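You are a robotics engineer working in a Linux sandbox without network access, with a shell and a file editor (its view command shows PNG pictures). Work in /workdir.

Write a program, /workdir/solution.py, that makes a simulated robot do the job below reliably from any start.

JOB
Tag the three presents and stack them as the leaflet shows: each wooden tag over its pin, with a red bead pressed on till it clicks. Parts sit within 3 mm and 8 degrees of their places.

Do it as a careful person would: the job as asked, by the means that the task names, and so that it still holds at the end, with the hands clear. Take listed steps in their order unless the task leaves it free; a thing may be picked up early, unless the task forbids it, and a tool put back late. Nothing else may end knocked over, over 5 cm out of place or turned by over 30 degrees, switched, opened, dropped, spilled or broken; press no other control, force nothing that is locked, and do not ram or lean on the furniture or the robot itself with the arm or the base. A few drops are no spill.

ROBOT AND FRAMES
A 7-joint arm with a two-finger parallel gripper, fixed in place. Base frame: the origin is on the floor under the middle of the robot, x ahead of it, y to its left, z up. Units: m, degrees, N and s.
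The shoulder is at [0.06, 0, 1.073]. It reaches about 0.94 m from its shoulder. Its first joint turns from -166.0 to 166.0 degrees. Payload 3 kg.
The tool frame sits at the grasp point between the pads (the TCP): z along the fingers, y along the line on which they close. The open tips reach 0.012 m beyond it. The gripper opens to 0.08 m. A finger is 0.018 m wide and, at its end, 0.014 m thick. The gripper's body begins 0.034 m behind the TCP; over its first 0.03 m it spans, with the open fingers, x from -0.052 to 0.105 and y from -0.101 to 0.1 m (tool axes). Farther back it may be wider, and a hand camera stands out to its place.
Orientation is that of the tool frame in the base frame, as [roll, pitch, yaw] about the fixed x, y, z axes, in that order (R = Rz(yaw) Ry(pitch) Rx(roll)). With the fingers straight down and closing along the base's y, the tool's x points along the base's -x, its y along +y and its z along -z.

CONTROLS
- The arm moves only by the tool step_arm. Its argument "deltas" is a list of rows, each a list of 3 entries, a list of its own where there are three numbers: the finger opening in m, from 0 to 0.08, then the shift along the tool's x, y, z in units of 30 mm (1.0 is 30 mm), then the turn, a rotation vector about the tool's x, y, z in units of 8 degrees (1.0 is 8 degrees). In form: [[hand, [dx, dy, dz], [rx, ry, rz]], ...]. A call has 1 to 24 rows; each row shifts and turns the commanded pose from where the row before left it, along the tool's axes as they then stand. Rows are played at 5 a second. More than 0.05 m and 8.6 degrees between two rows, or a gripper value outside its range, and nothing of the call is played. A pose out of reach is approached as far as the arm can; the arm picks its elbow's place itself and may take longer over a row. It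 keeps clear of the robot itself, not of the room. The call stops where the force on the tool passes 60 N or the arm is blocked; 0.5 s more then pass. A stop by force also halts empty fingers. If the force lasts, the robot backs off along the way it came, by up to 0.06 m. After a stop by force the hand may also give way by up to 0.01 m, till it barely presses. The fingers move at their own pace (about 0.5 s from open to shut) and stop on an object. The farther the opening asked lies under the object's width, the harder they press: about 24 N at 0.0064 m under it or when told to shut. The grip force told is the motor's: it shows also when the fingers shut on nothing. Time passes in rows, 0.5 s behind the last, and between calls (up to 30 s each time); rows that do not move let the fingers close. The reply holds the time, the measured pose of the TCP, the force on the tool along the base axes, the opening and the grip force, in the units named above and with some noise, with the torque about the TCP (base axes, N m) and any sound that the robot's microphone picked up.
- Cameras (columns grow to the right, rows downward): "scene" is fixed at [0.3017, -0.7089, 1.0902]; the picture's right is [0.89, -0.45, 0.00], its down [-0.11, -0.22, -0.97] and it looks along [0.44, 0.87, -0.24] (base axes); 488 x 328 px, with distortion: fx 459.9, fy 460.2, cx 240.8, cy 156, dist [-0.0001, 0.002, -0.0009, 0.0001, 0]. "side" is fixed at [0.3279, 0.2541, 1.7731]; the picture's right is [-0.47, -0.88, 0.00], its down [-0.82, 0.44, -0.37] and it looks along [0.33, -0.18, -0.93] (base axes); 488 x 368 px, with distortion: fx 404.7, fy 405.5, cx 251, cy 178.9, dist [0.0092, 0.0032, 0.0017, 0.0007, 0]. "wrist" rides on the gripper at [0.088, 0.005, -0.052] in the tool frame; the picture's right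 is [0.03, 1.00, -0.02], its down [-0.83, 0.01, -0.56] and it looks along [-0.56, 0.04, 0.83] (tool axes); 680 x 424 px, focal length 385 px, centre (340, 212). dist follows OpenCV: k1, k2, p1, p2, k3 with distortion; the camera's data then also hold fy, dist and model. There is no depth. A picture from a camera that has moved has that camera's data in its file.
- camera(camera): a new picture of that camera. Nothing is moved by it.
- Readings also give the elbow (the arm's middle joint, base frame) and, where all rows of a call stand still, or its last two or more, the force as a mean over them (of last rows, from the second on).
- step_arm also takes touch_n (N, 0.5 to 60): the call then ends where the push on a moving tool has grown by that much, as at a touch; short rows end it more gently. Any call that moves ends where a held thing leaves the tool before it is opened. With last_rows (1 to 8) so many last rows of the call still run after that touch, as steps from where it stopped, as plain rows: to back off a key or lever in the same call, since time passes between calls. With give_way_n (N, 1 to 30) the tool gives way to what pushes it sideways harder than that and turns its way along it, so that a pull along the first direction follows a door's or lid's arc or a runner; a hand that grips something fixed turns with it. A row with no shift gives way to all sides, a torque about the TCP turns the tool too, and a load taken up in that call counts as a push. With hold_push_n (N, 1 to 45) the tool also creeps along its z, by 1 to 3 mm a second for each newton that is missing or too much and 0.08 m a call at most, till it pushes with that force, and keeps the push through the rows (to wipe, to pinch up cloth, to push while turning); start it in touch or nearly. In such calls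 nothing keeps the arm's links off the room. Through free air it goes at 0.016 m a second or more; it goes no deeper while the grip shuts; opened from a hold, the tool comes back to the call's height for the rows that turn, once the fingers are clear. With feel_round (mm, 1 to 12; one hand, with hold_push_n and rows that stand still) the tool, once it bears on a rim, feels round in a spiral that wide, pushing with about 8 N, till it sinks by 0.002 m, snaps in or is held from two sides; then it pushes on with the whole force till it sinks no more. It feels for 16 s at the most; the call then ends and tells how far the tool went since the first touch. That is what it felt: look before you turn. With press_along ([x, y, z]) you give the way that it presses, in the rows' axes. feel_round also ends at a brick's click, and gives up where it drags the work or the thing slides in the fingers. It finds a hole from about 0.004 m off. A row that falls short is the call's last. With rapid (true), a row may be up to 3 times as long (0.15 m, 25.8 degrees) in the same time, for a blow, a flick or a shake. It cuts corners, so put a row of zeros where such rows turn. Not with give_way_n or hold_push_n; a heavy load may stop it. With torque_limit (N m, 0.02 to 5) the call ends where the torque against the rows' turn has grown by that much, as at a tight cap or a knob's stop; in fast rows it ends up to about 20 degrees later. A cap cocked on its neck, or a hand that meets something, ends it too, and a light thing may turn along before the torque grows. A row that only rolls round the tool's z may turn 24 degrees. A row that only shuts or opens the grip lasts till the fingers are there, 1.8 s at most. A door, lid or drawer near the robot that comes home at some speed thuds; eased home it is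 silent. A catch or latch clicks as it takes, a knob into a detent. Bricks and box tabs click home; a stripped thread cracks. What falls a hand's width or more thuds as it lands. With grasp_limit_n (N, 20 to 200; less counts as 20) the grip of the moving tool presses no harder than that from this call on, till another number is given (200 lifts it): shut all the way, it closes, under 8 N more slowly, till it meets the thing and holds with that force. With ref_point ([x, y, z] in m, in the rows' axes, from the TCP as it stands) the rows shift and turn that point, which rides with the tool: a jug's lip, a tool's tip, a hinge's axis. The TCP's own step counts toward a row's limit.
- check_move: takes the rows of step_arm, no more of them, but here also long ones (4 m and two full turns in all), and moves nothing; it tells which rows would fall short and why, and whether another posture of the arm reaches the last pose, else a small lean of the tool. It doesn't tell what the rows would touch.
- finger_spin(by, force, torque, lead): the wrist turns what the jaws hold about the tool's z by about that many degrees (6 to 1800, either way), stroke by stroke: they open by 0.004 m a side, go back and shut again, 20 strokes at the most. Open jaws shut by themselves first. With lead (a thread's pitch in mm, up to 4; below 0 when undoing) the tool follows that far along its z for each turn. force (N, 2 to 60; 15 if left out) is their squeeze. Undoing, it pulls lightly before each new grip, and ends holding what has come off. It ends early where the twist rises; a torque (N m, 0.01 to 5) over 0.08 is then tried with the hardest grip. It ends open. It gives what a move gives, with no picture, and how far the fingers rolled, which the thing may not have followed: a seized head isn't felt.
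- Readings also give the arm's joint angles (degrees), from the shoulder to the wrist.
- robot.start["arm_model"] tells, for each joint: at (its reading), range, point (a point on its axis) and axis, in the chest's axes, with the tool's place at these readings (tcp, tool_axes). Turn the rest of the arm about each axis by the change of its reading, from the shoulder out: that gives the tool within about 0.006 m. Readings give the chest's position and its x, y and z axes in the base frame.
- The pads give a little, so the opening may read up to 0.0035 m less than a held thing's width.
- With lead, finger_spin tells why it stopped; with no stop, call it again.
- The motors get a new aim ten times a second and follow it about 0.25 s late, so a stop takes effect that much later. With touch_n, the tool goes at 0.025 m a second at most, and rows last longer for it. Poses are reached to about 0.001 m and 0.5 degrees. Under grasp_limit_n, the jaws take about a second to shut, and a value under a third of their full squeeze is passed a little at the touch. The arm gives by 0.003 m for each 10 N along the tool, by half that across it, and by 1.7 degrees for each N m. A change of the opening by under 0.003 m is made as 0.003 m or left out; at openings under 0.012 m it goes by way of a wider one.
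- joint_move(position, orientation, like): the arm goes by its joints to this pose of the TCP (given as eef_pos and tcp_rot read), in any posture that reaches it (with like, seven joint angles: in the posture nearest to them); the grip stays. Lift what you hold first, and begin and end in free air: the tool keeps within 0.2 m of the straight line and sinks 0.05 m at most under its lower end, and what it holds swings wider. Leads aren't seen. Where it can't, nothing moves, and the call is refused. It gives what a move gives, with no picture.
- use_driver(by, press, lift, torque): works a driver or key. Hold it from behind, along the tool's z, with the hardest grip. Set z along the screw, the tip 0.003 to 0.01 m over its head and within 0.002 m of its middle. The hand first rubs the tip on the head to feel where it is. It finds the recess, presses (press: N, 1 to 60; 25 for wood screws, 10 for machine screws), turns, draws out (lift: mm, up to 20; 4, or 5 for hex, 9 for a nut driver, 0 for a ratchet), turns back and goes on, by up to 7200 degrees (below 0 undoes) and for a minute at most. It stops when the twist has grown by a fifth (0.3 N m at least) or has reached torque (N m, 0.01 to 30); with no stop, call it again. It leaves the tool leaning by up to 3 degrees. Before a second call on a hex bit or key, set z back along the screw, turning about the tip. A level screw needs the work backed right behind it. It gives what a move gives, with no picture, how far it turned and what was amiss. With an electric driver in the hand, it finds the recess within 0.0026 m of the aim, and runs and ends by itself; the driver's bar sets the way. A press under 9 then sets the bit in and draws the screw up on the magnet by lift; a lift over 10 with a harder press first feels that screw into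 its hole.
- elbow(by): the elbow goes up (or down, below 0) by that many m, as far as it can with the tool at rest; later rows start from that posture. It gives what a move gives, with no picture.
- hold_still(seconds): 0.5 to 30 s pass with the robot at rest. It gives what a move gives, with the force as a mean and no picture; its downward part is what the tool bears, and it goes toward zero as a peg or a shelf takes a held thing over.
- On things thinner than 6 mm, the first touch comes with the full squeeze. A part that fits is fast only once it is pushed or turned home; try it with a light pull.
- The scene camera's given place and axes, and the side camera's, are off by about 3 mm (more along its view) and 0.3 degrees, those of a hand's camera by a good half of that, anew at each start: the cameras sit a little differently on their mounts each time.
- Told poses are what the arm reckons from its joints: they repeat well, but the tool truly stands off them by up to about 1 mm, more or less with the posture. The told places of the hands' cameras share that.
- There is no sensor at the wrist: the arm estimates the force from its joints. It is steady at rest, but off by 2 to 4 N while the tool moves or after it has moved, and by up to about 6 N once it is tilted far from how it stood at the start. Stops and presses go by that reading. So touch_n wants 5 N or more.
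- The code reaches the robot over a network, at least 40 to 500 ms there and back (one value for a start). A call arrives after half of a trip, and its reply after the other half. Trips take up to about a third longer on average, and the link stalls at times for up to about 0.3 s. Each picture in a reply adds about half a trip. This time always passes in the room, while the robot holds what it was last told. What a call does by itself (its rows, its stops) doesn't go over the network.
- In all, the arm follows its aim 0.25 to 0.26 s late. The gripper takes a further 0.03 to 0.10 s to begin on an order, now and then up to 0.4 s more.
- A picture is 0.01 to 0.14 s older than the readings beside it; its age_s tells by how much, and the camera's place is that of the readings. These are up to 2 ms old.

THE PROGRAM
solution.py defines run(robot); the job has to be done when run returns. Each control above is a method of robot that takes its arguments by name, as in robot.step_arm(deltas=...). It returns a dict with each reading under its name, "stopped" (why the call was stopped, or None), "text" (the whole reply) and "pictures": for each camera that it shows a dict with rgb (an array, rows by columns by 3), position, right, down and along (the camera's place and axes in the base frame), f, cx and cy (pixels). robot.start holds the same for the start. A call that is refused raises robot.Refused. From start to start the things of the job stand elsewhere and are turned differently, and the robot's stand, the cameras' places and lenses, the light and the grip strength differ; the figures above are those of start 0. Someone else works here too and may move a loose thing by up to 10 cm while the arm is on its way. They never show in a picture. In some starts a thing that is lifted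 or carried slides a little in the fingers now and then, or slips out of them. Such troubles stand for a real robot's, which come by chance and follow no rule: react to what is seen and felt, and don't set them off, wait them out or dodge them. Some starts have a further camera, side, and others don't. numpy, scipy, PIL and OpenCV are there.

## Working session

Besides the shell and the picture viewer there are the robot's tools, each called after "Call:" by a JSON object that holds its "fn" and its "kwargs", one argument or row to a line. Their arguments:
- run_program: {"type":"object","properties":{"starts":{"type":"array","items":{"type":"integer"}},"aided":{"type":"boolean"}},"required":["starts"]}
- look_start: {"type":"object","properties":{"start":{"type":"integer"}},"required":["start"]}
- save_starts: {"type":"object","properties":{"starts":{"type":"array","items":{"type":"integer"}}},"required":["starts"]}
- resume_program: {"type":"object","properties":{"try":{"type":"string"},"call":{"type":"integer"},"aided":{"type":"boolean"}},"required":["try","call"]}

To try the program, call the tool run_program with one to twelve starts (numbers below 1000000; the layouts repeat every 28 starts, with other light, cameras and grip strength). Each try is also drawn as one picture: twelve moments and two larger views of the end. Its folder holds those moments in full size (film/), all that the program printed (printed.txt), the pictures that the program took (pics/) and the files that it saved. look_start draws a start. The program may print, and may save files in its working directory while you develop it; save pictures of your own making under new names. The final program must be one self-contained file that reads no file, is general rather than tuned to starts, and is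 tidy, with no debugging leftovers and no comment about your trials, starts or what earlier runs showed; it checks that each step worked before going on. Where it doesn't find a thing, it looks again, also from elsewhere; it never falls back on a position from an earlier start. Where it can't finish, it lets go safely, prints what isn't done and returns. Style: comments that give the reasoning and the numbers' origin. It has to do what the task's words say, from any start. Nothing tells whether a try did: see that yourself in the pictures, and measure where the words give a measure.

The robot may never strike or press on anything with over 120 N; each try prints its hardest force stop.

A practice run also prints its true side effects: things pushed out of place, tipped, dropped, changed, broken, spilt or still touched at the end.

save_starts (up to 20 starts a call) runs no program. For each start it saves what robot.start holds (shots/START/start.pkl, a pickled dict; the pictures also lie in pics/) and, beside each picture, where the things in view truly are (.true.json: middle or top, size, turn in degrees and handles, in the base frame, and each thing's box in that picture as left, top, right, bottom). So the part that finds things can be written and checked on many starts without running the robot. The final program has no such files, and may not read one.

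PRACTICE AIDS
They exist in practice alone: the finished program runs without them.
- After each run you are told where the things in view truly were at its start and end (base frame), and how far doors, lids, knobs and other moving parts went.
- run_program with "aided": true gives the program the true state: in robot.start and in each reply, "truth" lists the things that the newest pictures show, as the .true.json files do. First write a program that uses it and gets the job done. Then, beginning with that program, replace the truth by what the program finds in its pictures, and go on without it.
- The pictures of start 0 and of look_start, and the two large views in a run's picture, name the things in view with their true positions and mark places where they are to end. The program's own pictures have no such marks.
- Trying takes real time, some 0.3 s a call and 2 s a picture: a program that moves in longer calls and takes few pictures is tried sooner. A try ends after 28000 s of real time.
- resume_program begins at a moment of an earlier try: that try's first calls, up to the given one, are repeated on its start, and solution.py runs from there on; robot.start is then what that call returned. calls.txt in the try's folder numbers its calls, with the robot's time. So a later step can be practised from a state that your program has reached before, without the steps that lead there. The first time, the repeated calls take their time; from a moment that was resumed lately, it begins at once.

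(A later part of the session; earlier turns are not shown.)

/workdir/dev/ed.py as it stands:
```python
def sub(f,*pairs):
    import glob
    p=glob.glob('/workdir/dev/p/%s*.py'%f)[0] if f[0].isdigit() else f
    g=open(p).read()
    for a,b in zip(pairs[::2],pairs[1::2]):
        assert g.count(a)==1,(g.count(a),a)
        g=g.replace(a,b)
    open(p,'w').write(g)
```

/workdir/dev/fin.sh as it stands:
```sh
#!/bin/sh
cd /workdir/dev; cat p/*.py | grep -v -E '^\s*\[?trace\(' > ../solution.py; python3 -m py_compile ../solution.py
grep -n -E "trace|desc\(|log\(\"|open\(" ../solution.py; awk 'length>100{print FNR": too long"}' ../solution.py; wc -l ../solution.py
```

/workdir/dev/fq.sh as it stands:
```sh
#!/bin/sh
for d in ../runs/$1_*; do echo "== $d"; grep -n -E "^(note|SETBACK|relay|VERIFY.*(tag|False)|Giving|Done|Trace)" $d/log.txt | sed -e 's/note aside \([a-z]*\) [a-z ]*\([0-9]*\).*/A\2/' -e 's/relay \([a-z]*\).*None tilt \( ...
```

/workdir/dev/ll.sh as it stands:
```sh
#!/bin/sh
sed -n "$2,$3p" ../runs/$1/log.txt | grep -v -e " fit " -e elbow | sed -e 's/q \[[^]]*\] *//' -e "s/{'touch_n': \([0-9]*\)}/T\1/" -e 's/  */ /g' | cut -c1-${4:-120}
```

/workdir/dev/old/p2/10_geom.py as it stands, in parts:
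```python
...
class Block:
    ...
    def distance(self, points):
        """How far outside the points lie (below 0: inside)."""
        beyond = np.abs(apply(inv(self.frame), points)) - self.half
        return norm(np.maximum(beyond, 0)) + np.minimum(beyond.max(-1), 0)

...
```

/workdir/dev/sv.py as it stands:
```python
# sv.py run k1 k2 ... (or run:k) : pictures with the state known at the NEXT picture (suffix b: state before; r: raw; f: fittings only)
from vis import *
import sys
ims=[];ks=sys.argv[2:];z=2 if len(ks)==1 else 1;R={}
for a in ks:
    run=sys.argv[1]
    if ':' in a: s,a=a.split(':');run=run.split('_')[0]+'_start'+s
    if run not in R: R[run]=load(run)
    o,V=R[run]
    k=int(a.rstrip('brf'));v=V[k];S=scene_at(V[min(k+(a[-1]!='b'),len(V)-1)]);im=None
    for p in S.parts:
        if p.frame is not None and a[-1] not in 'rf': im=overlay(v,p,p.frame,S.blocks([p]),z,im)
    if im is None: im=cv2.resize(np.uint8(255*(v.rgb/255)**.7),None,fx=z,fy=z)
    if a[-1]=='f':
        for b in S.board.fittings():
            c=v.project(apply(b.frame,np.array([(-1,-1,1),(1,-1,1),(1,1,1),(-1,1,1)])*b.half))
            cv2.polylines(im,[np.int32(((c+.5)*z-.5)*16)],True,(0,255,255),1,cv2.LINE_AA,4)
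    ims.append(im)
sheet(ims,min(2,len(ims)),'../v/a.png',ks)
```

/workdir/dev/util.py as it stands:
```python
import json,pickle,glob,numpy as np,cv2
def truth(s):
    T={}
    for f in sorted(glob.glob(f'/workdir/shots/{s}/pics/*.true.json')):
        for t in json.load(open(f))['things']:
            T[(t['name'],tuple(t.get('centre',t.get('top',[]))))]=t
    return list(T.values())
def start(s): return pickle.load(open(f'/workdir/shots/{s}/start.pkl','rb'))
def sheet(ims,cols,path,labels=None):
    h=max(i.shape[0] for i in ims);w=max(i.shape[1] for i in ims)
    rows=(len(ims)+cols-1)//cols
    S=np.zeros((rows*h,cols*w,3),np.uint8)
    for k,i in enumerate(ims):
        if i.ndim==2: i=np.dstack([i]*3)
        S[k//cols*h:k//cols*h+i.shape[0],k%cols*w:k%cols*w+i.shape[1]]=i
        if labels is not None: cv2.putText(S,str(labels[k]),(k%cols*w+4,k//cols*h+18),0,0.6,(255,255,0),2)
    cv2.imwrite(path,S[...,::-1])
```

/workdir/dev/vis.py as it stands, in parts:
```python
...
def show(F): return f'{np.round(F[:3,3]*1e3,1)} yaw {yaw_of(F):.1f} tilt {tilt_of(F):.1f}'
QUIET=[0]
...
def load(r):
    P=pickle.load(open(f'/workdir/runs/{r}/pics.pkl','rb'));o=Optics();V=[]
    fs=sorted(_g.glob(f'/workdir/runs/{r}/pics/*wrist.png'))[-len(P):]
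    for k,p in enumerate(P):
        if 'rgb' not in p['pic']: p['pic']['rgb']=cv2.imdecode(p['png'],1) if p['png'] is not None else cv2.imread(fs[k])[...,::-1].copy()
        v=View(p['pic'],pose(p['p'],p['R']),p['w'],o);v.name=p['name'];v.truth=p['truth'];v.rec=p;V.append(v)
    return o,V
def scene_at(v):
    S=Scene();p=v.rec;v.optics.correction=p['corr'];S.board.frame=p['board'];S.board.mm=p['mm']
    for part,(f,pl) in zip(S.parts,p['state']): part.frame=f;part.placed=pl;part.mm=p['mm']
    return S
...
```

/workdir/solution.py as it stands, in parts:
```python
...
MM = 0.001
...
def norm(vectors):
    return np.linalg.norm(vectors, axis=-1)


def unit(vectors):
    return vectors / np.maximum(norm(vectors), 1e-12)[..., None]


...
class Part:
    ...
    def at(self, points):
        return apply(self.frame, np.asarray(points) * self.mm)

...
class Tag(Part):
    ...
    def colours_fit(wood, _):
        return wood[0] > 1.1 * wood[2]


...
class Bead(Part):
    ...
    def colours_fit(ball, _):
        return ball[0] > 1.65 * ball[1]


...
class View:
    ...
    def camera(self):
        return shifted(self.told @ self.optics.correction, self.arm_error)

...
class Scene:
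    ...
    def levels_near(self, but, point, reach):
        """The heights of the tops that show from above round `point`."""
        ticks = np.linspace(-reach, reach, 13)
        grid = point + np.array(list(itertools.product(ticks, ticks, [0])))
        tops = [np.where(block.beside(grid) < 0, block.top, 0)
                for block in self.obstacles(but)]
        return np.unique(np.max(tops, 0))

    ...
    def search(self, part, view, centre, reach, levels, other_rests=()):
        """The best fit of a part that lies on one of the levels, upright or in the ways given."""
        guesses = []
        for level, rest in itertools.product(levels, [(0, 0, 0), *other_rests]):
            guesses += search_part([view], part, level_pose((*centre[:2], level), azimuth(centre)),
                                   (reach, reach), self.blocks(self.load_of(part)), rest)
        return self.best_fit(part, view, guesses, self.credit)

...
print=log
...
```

Call:
{"fn": "run_program", "kwargs": {
  "starts": [224,225,226,227,229,230]
}}

```text
start 224: the program ran to its end; ended at 990 s after 606 calls; force stops 0; side effects: none; picture: runs/051_start224/film.png
truly, at the start (base frame, m): big brown present middle [0.661, 0.104, 0.772], turned -176.0 degrees; slim green present middle [0.641, 0.31, 0.772], turned 40.0 degrees; starry present middle [0.77, 0.432, 0.772], turned -6.0 degrees; reindeer tag middle [0.758, -0.227, 0.754], turned -84.0 degrees; nutcracker tag middle [0.751, -0.148, 0.754], turned -90.0 degrees; candy cane tag middle [0.751, -0.082, 0.754], turned -89.0 degrees; red bead middle [0.644, -0.218, 0.753], turned 16.0 degrees; red bead middle [0.572, -0.1, 0.753], turned 144.0 degrees; red bead middle [0.635, -0.126, 0.753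], turned 122.0 degrees
truly, at the end (base frame, m): big brown present middle [0.668, 0.086, 0.772], turned -172.0 degrees; slim green present middle [0.664, 0.085, 0.815], turned -172.0 degrees; starry present middle [0.585, 0.074, 0.815], turned -172.0 degrees; reindeer tag middle [0.74, 0.092, 0.789], turned -172.0 degrees; nutcracker tag middle [0.665, 0.082, 0.831], turned -172.0 degrees; candy cane tag middle [0.585, 0.071, 0.831], turned -172.0 degrees; red bead middle [0.59, 0.04, 0.841], turned 65.0 degrees; red bead middle [0.67, 0.044, 0.841], turned 39.0 degrees; red bead middle [0.743, 0.08, 0.799], turned 167.0 degrees; tagging board middle [0.696, 0.079, 0.745], turned -89.0 degrees; tagging leaflet middle [1.003, 0.183, 0.87], turned -89.0 degrees

start 225: the program ran to its end; ended at 2716 s after 1494 calls; force stops 0; side effects: none; picture: runs/051_start225/film.png
truly, at the start (base frame, m): big brown present middle [0.407, 0.495, 0.778], turned 134.0 degrees; slim green present middle [0.242, 0.649, 0.778], turned 31.0 degrees; starry present middle [0.296, 0.786, 0.776], turned -156.0 degrees; reindeer tag middle [0.75, 0.228, 0.76], turned 127.0 degrees; nutcracker tag middle [0.699, 0.296, 0.76], turned 119.0 degrees; candy cane tag middle [0.646, 0.347, 0.76], turned 122.0 degrees; red bead middle [0.624, 0.191, 0.758], turned -137.0 degrees; red bead middle [0.552, 0.191, 0.758], turned -34.0 degrees; red bead middle [0.509, 0.235, 0.758], turned -128.0 degrees; spray bottle middle [0.831, -0.023, 0.876], turned 66.0 degrees; tagging board middle [0.491, 0.442, 0.75], turned -50.0 degrees
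truly, at the end (base frame, m): big brown present middle [0.41, 0.5, 0.778], turned 133.0 degrees; slim green present middle [0.408, 0.502, 0.822], turned 133.0 degrees; starry present middle [0.35, 0.562, 0.822], turned 134.0 degrees; reindeer tag middle [0.458, 0.443, 0.795], turned 133.0 degrees; nutcracker tag middle [0.405, 0.499, 0.839], turned 133.0 degrees; candy cane tag middle [0.349, 0.558, 0.839], turned 131.0 degrees; red bead middle [0.376, 0.472, 0.849], turned 31.0 degrees; red bead middle [0.449, 0.433, 0.805], turned -80.0 degrees; red bead middle [0.325, 0.538, 0.849], turned 95.0 degrees; tagging board middle [0.494, 0.447, 0.75], turned -50.0 degrees; tagging leaflet middle [0.694, 0.691, 0.874], turned -40.0 degrees

start 226: the program ran to its end; ended at 975 s after 589 calls; force stops 0; side effects: none; picture: runs/051_start226/film.png
truly, at the start (base frame, m): big brown present middle [0.31, 0.387, 0.784], turned -174.0 degrees; slim green present middle [0.135, 0.502, 0.784], turned 170.0 degrees; starry present middle [0.008, 0.635, 0.784], turned 8.0 degrees; reindeer tag middle [0.639, 0.439, 0.766], turned -28.0 degrees; nutcracker tag middle [0.555, 0.449, 0.766], turned -174.0 degrees; candy cane tag middle [0.485, 0.469, 0.766], turned 178.0 degrees; red bead middle [0.467, 0.306, 0.764], turned -117.0 degrees; red bead middle [0.673, 0.367, 0.756], turned 151.0 degrees; red bead middle [0.57, 0.309, 0.764], turned 43.0 degrees; tagging board middle [0.316, 0.454, 0.756], turned -14.0 degrees
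truly, at the end (base frame, m): big brown present middle [0.307, 0.405, 0.784], turned -165.0 degrees; slim green present middle [0.304, 0.405, 0.825], turned -165.0 degrees; starry present middle [0.226, 0.383, 0.825], turned -165.0 degrees; reindeer tag middle [0.377, 0.419, 0.8], turned -166.0 degrees; nutcracker tag middle [0.305, 0.402, 0.842], turned -165.0 degrees; candy cane tag middle [0.227, 0.38, 0.842], turned -165.0 degrees; red bead middle [0.382, 0.407, 0.81], turned -141.0 degrees; red bead middle [0.673, 0.367, 0.756], turned 151.0 degrees; red bead middle [0.424, 0.238, 0.756], turned -29.0 degrees; succulent middle [0.801, 0.235, 0.801], turned 136.0 degrees; brass candle cup middle [0.858, 0.462, 0.772], turned -14.0 degrees; brass candle cup middle [0.874, 0.531, 0.772], turned -14.0 degrees; brass candle cup middle [0.94, 0.442, 0.772], turned -14.0 degrees; beeswax candle middle [0.844, 0.644, 0.8], turned -14.0 degrees; brass candle cup middle [0.956, 0.511, 0.772], turned -14.0 degrees; beeswax candle middle [0.894, 0.632, 0.8], turned -14.0 degrees

start 227: the program ran to its end; ended at 1387 s after 752 calls; force stops 0; side effects: none; picture: runs/051_start227/film.png
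truly, at the start (base frame, m): big brown present middle [0.665, 0.41, 0.774], turned -67.0 degrees; slim green present middle [0.532, 0.588, 0.774], turned 132.0 degrees; starry present middle [0.404, 0.7, 0.771], turned -81.0 degrees; reindeer tag middle [0.849, 0.156, 0.756], turned 127.0 degrees; nutcracker tag middle [0.797, 0.212, 0.756], turned -24.0 degrees; candy cane tag middle [0.762, 0.271, 0.756], turned -66.0 degrees; red bead middle [0.634, 0.145, 0.755], turned 141.0 degrees; red bead middle [0.768, 0.121, 0.755], turned -157.0 degrees; red bead middle [0.731, 0.199, 0.755], turned 18.0 degrees
truly, at the end (base frame, m): big brown present middle [0.619, 0.478, 0.774], turned -56.0 degrees; slim green present middle [0.62, 0.474, 0.816], turned -57.0 degrees; starry present middle [0.666, 0.408, 0.816], turned -56.0 degrees; reindeer tag middle [0.582, 0.54, 0.791], turned -57.0 degrees; nutcracker tag middle [0.623, 0.477, 0.833], turned -57.0 degrees; candy cane tag middle [0.67, 0.41, 0.833], turned -57.0 degrees; red bead middle [0.655, 0.497, 0.843], turned 94.0 degrees; red bead middle [0.593, 0.548, 0.801], turned 106.0 degrees; red bead middle [0.695, 0.427, 0.843], turned 24.0 degrees; tagging board middle [0.627, 0.384, 0.747], turned -58.0 degrees; tagging leaflet middle [0.821, 0.657, 0.871], turned -56.0 degrees

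start 229: the program ran to its end; ended at 739 s after 356 calls; force stops 0; side effects: tag bead on the floor; picture: runs/051_start229/film.png
truly, at the start (base frame, m): big brown present middle [0.447, 0.506, 0.78], turned 20.0 degrees; slim green present middle [0.243, 0.844, 0.771], turned -37.0 degrees; starry present middle [0.381, 0.704, 0.78], turned 180.0 degrees; reindeer tag middle [0.752, 0.305, 0.762], turned -58.0 degrees; nutcracker tag middle [0.7, 0.361, 0.762], turned 137.0 degrees; candy cane tag middle [0.653, 0.412, 0.762], turned -74.0 degrees; red bead middle [0.684, 0.258, 0.761], turned 12.0 degrees; red bead middle [0.554, 0.292, 0.761], turned 90.0 degrees; red bead middle [0.711, 0.223, 0.761], turned -76.0 degrees
truly, at the end (base frame, m): big brown present middle [0.448, 0.506, 0.78], turned 20.0 degrees; slim green present middle [0.45, 0.507, 0.821], turned 20.0 degrees; starry present middle [0.526, 0.535, 0.821], turned 20.0 degrees; reindeer tag middle [0.38, 0.485, 0.796], turned 19.0 degrees; nutcracker tag middle [0.448, 0.512, 0.838], turned 20.0 degrees; candy cane tag middle [0.524, 0.539, 0.838], turned 20.0 degrees; red bead middle [0.684, 0.258, 0.761], turned 12.0 degrees; red bead middle [-0.009, 0.57, 0.013], turned -27.0 degrees; red bead middle [0.711, 0.223, 0.761], turned -76.0 degrees; tumbler middle [0.821, 0.174, 0.791], turned 173.0 degrees; succulent middle [0.759, 0.025, 0.797], turned -51.0 degrees; brass candle cup middle [0.922, 0.241, 0.769], turned -46.0 degrees; brass candle cup middle [0.982, 0.178, 0.769], turned -46.0 degrees; brass candle cup middle [0.974, 0.291, 0.769], turned -46.0 degrees; brass candle cup middle [1.034, 0.229, 0.769], turned -46.0 degrees

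start 230: the program ran to its end; ended at 1126 s after 586 calls; force stops 0; side effects: none; picture: runs/051_start230/film.png
truly, at the start (base frame, m): big brown present middle [0.557, 0.556, 0.782], turned -60.0 degrees; slim green present middle [0.465, 0.452, 0.782], turned -128.0 degrees; starry present middle [0.304, 0.732, 0.782], turned 38.0 degrees; reindeer tag middle [0.793, 0.29, 0.764], turned 130.0 degrees; nutcracker tag middle [0.737, 0.354, 0.764], turned 135.0 degrees; candy cane tag middle [0.692, 0.406, 0.764], turned 107.0 degrees; red bead middle [0.584, 0.274, 0.762], turned 6.0 degrees; red bead middle [0.589, 0.305, 0.762], turned 109.0 degrees; red bead middle [0.691, 0.23, 0.762], turned -1.0 degrees; tagging board middle [0.545, 0.507, 0.754], turned -52.0 degrees
truly, at the end (base frame, m): big brown present middle [0.52, 0.576, 0.782], turned -51.0 degrees; slim green present middle [0.522, 0.574, 0.825], turned -51.0 degrees; starry present middle [0.575, 0.509, 0.825], turned -51.0 degrees; reindeer tag middle [0.476, 0.635, 0.799], turned -51.0 degrees; nutcracker tag middle [0.524, 0.577, 0.842], turned -51.0 degrees; candy cane tag middle [0.577, 0.511, 0.842], turned -51.0 degrees; red bead middle [0.555, 0.601, 0.852], turned -77.0 degrees; red bead middle [0.486, 0.645, 0.809], turned 94.0 degrees; red bead middle [0.602, 0.531, 0.852], turned 39.0 degrees; tagging board middle [0.545, 0.507, 0.754], turned -52.0 degrees; tagging leaflet middle [0.769, 0.691, 0.879], turned -51.0 degrees
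```

```bash
cd /workdir/dev; for s in 225 226 229; do echo == $s; grep -n -E "^(note DROP|note slide|note STUCK|note swivel|SETBACK|relay|pull|Giving|Done|Trace)" ../runs/051_start$s/log.txt | sed -e 's/ out of the fingers//; s/SETBACK the /!/; s/ present//; s/ tag//' | cut -c1-62 | tr '\n' '|'; echo; done; sed -n 300,368p p/30_vision.py
```

```text
== 225
73:note DROP green 12 17|77:!green slipped|180:note DROP starry 2 11|184:!starry slipped|262:!starry slipped|445:!candy cane slipped|555:note DROP red bead 0 17|559:!red bead slipped|714:note DROP red bead 6 15|718:!red bead slipped|770:relay red bead 11.5s y7 sh0 L[-107   65] tw33 tilt 150.0|805:relay red bead 11.5s y5 sh0 L[-84  93] tw9 tilt 150.0|866:relay red bead 4.2s y1 sh0 L[-8 72] tw-27 tilt 72.0|932:relay red bead 13.3s y-4 sh0 L[ 69 114] tw27 tilt 150.0|951:!red bead slipped|1005:relay red bead 12.7s y1 sh0 L[-22 131] tw35 tilt 144.0|1067:relay red bead 14.1s y-1 sh0 L[ 21 143] tw28 tilt 156.0|1134:relay red bead 14.0s y-1 sh0 L[ 16 149] tw-38 tilt 150.0|1190:relay red bead 11.7s y1 sh0 L[-14 131] tw-28 tilt 132.0|1241:relay red bead 14.3s y-7 sh0 L[134  12] tw63 tilt 150.0|1278:relay red bead 11.7s y-2 sh0 L[  29 -122] tw157 tilt 150.|1295:!red bead slipped|1361:relay red bead 12.9s y-8 sh0 L[113  41] tw72 tilt 150.0|1412:relay red bead 3.5s y-1 sh0 L[  5 -59] tw157 tilt 84.0|1533:note DROP red bead 3 15|1537:!red bead slipped|1762:!bead didn't go over its pin|1846:relay red bead 4.6s y6 sh0 L[-44 -49] tw31 tilt 66.0|1890:relay red bead 7.9s y-8 sh0 L[65 44] tw35 tilt 108.0|2126:!red bead doesn't sit right on the starry|2179:!starry slipped|2359:note swivel candy cane 0.4f y-70 sh0 L[0 0] tw-25|2463:relay red bead 17.9s y-2 sh0 L[  70 -132] tw161 tilt 180.|2525:relay red bead 10.0s y3 sh0 L[-37  95] tw-88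 tilt 126.0|2601:relay red bead 4.2s y6 sh0 L[-43 -33] tw29 tilt 78.0|2739:Done: thes are stacked andged, and all three beads have c|
== 226
54:pull [17.68 17.68  0.  ] 0.001 0|123:note DROP green 5 10|127:!green slipped|229:note DROP starry 0 24|233:!starry slipped|329:pull [-21.65  12.5    0.  ] 0.008 2646|547:note DROP red bead 4 14|551:!red bead slipped|610:!arm was stopped (stopped in row 3: the force on the tool |777:note DROP red bead 8 16|781:!red bead slipped|893:!red bead isn't where it was|986:!red bead isn't where it was|1061:!red bead isn't where it was|1144:note STUCK the red bead isn't where it was|
== 229
70:note DROP green 10 17|74:!green slipped|190:note DROP starry 8 24|194:!starry slipped|467:note DROP red bead 5 10|471:!red bead slipped|523:!red bead is nowhere to be seen|580:!red bead is nowhere to be seen|630:!red bead is nowhere to be seen|677:note STUCK the red bead is nowhere to be seen|
            dark = np.maximum((red.max(1) + red.min(1))[:, None] / 2 - red, 1e-6)
            left, right = dark @ heights / dark.sum(1)
            if 0.3 < left - right < 1:
                self.frame = self.frame @ self.flip()


class Bead(Part):
    """A ball with a flat, bored foot; its origin is the ball's centre."""
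    KIND = "bead"
    RADIUS, FOOT = 9.0, 7.2     # from pictures of the kit; the foot's depth under the centre
    PLAIN = True
    PITCHES = -25, -15, 0, 15, 30, 40   # a hand that leans farther at it meets the ground
    CLICK_WAY = 1.5             # it slides freely on its pin but for this last stretch
    STEP, YAWS, MIN_SCORE, SURE_SCORE = 1.8 * MM, [0], 0.62, 0.9
    MIN_COUNT, CANDIDATES = 12, 12      # the fingers leave a short arc, and much else is round
    TOLERANCE = 4 * MM, 3 * MM, 360     # if not on its pin, it lies a radius or more away
    TURNS = [(0, 0, yaw) for yaw in range(0, 360, 30)]
    SLACK = 20, 20, 1, 0.001, 0.001, 0.001      # its outline tells little of its distance

    def __init__(self):
        r = self.RADIUS
        super().__init__("red bead", (-r, -r, -self.FOOT), (r, r, r), (0.3, -1.0, 0.0))
        angles = np.linspace(0, 2 * np.pi, 60, endpoint=False)
        self.circle = np.c_[np.cos(angles), np.sin(angles), 0 * angles]
        self.patches = -3, 6
        self.refused = False    # whether it has just failed to go over its pin

    def edges(self, eye):
        sight = unit(eye)
        first = unit(np.cross(sight, (0.6, 0.8, 0.0)))
        out = self.circle @ np.array([first, np.cross(sight, first), sight])
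        sine = self.RADIUS / norm(eye)
        rim = self.RADIUS * (out * np.sqrt(max(1 - sine ** 2, 0)) + sight * sine)
        return rim, np.cross(sight, out), out, np.zeros(len(out), bool)

    @staticmethod
    def likeness(profile):
        # It may be lighter or darker than what is behind it, but it is always redder. The cap
        # on the ratio keeps its own shading from counting.
        redness = np.log(np.minimum((profile[..., 0] + 7) / (profile[..., 1] + 7), 2.85))
        return -35 * ndimage.gaussian_filter1d(redness, 1.4, axis=1, order=1, mode="nearest") - 0.5

    def grasps(self):
        # With the tips higher over its foot, the hand clears what lies beside it.
        return [grasp for height in (2, 4, 5.5)
                for grasp in grasps_at(UP * (height * MM - self.FOOT * self.mm),
                                       2 * self.RADIUS * self.mm, range(0, 360, 15), (15, 30, 40),
                                       height - 2)]

    def relay_grasps(self):
        # A tipped bead is taken with the hand leaning one way and left with it leaning the other.
        grasps, width = [], 2 * self.RADIUS * self.mm
        for heading, pitch, shift in itertools.product(range(0, 360, 7), self.PITCHES, (0, -5, 5)):
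            held = (inv(self.frame) @ hand_pose(self.frame[:3, 3], heading)
                    @ pose(rotation=rot((0, pitch, 0))) @ pose((shift * MM, 0, 2.5 * MM - TIP)))
            cost = abs(pitch) / 30 + abs(shift)
            grasps += [Grasp(cost, held, held, width, width + 20 * MM, "sides"),
                       Grasp(cost + 1, held, held, width, width + 9 * MM, "sides")]
        return self.righting(grasps)

    def set_down(self, held):
        turns = [FINGERS_DOWN @ rot((0, pitch, 0)) @ held[:3, :3].T for pitch in self.PITCHES]
        return pose(UP * (self.RADIUS - self.FOOT) * self.mm, min(turns, key=tilt_of))

    @staticmethod
    def colours_fit(ball, _):
        return ball[0] > 1.65 * ball[1]
```

```bash
cd /workdir/dev; ./ll.sh 051_start226 776 800 | cut -c1-150; echo ...; ./ll.sh 051_start226 872 895 | cut -c1-150; echo ...; ./ll.sh 051_start226 972 987 | cut -c1-150; echo; ./ll.sh 051_start226 596 611 | cut -c1-150; for r in $(ls ../runs | cut -c1-3 | uniq | tail -32); do f=$(ls -d ../runs/${r}_* | head -1); if ! grep -q "WHICH\|Job.work=" $f/solution.py; then echo -n "$r n=$(ls -d ../runs/${r}_* | wc -l) "; cat ../runs/${r}_*/printed.txt ../runs/${r}_*/log.txt 2>/dev/null | grep -h "^Trying.*slipped" | awk '{print $4}' | sort | uniq -c | tr -s ' \n' ' '; echo; fi; done
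```

```text
hold change [-0.1 -0.1 -0. ] yaw 0.0 tilt 0.0
note DROP red bead 8 16
 #402 626.4 step_ n=10 [391.6 363.7 865.9] F [-1.2, -0.2, 0.3] w 27.0 
 #403 627.2 step_ n=1 [391.5 364.1 886.8] F [-1.9, 0.7, 0.2] w 27.0 
 #404 628.3 step_ n=2 [391.7 364. 886.8] F [-2.03, 0.49, 0.51] w 0.0 
SETBACK the red bead slipped out of the fingers
 #405 629.3 step_ n=2 [390.7 363.8 906.8] F [-1.2, 1.3, -0.8] w 0.0 
Trying again: the red bead slipped out of the fingers.
 #406 631.7 step_ n=9 [ 341.2 303.1 1005.3] F [-1.48, 0.9, 0.5] w 79.9 
 #408 pic 106
 #409 636.2 step_ n=8 [422.8 226. 880.8] F [-0.4, 0.5, -0.7] w 79.9 
 #411 pic 107
red bead is 1.0 60.0 [424.2 238.1 755.3] yaw 47.7 tilt 0.0
 #412 638.4 step_ n=1 [422.4 225.9 911.2] F [-1.9, 2.0, -1.2] w 79.9 
 #413 641.2 step_ n=11 [ 407.6 291. 1124.2] F [-1.74, 0.33, -0.3] w 79.9 
 #415 pic 108
...
 #454 pic 120
 #455 722.8 step_ n=9 [675.3 357.8 789. ] F [-1.9, 0.8, 1.8] w 79.9 
 #456 723.8 step_ n=2 T10 [675.3 358.2 784.2] F [-1.4, 2.2, 2.1] w 79.9 
 #458 pic 121
 #459 728.7 step_ n=11 [676.1 365.9 793.8] F [-1.79, 1.04, -0.01] w 79.9 
 #460 pic 122
grasp red bead 0.1s y0 sh0 L[0 0] tw60
 #461 735.1 step_ n=24 [670.7 360.4 807.8] F [-1.3, 1.2, 0.8] w 37.0 
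 #462 737.0 step_ n=7 [668.8 358.9 808.5] F [-1.87, 0.28, -0.2] w 37.0 
 #464 pic 123
SETBACK the red bead isn't where it was
 #465 740.3 step_ n=2 [668.8 358.7 827.8] F [-0.8, 1.1, 0.4] w 37.0 
Trying again: the red bead isn't where it was.
...
 #508 pic 137
red bead is 0.806 54.0 [665.8 371.3 770.5] yaw 31.1 tilt 0.0
grasp red bead 0.2s y0 sh0 L[0 0] tw45
 #509 829.0 step_ n=24 [665.4 371.8 807.2] F [-1.6, 0.9, 1.0] w 36.3 
 #511 pic 138
SETBACK the red bead isn't where it was
 #512 831.7 step_ n=2 [664.7 371.4 827.1] F [-1.2, 0.7, 0.6] w 36.3 

 #299 pic 82
 #300 478.2 step_ n=10 [421. 340.1 870. ] F [-0.44, -0.1, -0.59] w 79.9 
 #302 pic 83
 #303 482.6 step_ n=10 [433.8 322.5 831.8] F [-0.7, 0.6, -0.3] w 79.9 
 #304 pic 84
 #305 485.7 step_ n=9 [449.3 327.6 820.8] F [-2.5, 0.3, 0.3] w 79.9 
 #306 488.3 step_ n=3 T10 [448.7 327.4 781.4] F [-1.2, 2.0, 1.5] w 79.9 stopped in row 3: the force on the tool changed 
SETBACK the arm was stopped (stopped in row 3: the force on the tool changed by as much as was asked; the commanded pose
 #307 489.2 step_ n=2 [448.9 327.5 800.1] F [-1.1, 1.1, -0.7] w 79.9 
021 n=12  2 starry 
035 n=12  2 green 1 nutcracker 3 starry 
046 n=12  4 candy 1 nutcracker 5 starry 
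047 n=4 
```

```bash
cd /workdir/dev; ./ll.sh 051_start226 800 872 | grep -v "step_" | cut -c1-150; python3 sv.py 051_start226 111 114 123b 137
```

```text
 #415 pic 108
 #418 pic 109
board [(np.float64(0.96), np.float64(311.0)), (np.float64(0.96), np.float64(311.0)), (np.float64(0.11), np.float64(303.0
 #421 pic 110
 #424 pic 111
brown present is 1.0 209.0 [307.2 404.9 799. ] yaw -165.3 tilt 0.0
red bead is 1.0 60.0 [673.8 366.4 755.3] yaw 40.1 tilt 0.0
 #427 pic 112
brown present is 0.995 332.0 [307.8 404.9 799. ] yaw -165.3 tilt 0.0
green present is 0.973 246.0 [305.2 404.8 841. ] yaw -165.4 tilt 0.0
nutcracker tag is 1.0 547.0 [315.4 365.6 843.9] yaw -165.3 tilt 0.0
starry present is 0.9 243.0 [226.3 383.4 841. ] yaw -165.5 tilt 0.0
candy cane tag is 0.979 534.0 [235. 350. 843.9] yaw -165.3 tilt 0.0
reindeer tag is 0.991 400.0 [381.8 407.2 801.9] yaw -165.4 tilt 0.0
 #430 pic 113
 #434 pic 114
 #437 pic 115
red bead is 0.625 56.0 [669.1 358.5 770.5] yaw 31.0 tilt 0.0
 #440 pic 116
 #444 pic 117
 #448 pic 118
 #451 pic 119
```

View /workdir/v/a.png

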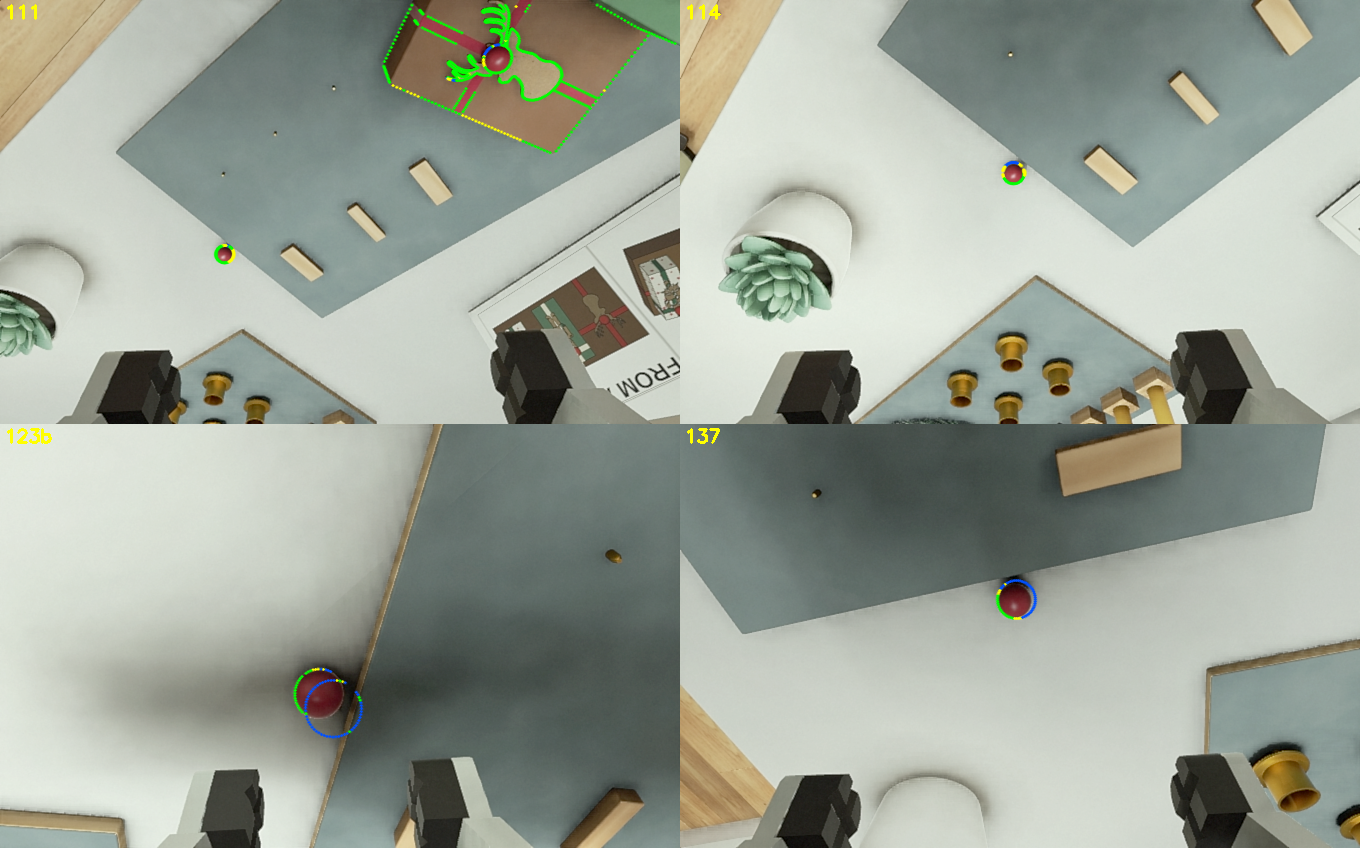

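```bash
cd /workdir/dev; cat > z.py <<'E'
from ed import sub
sub('60','''            own = guess is known or (colours and part.colours_fit(*colours))
''','''            own = guess is known or (colours and part.colours_fit(*colours)
                                     and not self.is_twin(part, view, fit.frame))
''','''    def credit(self, frame):''','''    def is_twin(self, part, view, frame):
        """Whether a find is just one of the other beads, put at a wrong distance."""
        eye = view.camera[:3, 3]
        return isinstance(part, Bead) and any(
            norm(np.cross(bead.frame[:3, 3] - eye, unit(frame[:3, 3] - eye))) < 7 * MM
            for bead in self.beads if bead is not part and bead.frame is not None)

    def credit(self, frame):''',
'''self.levels_near([part], frame[:3, 3], 2 * MM)''','''self.levels_near(self.beads, frame[:3, 3], 2 * MM)''')
E
python3 z.py; cat > z.py <<'E'
from vis import *
QUIET[0]=1
o,V=load('051_start226');S=scene_at(V[111]);b=S.beads[1];print([show(x.frame) for x in S.beads])
sp=S.board.at([(-240,0,0),(240,0,0)])
for k,s in zip((110,111),sp):
    f=S.search(b,V[k],s,.27,[S.board.frame[2,3]]);print(f and show(f.frame))
S.is_twin=lambda *a:False
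for k,s in zip((110,111),sp):
    f=S.search(b,V[k],s,.27,[S.board.frame[2,3]]);print(f and show(f.frame))
E
python3 z.py; ./fin.sh; python3 lint.py; cp ../solution.py builds/052.py; rm -rf old/p052; cp -r p old/p052; grep -n "trace\|log(" ../solution.py
```

```text
['[381.9 407.4 808.6] yaw -165.3 tilt 0.0', '[424.7 238.  755.3] yaw 47.7 tilt 0.0', '[675.2 366.9 755.3] yaw 40.1 tilt 0.0']
None
None
None
[666.3 364.2 763.5] yaw 40.1 tilt 0.0
2135 ../solution.py
unused local likeness {'profile'}
never read []
677:        redness = np.log(np.minimum((profile[..., 0] + 7) / (profile[..., 1] + 7), 2.85))
922:    spot, flat = (np.log(view.colours(view.project(points))[..., 0] + 2) for points in (spot, flat))
```

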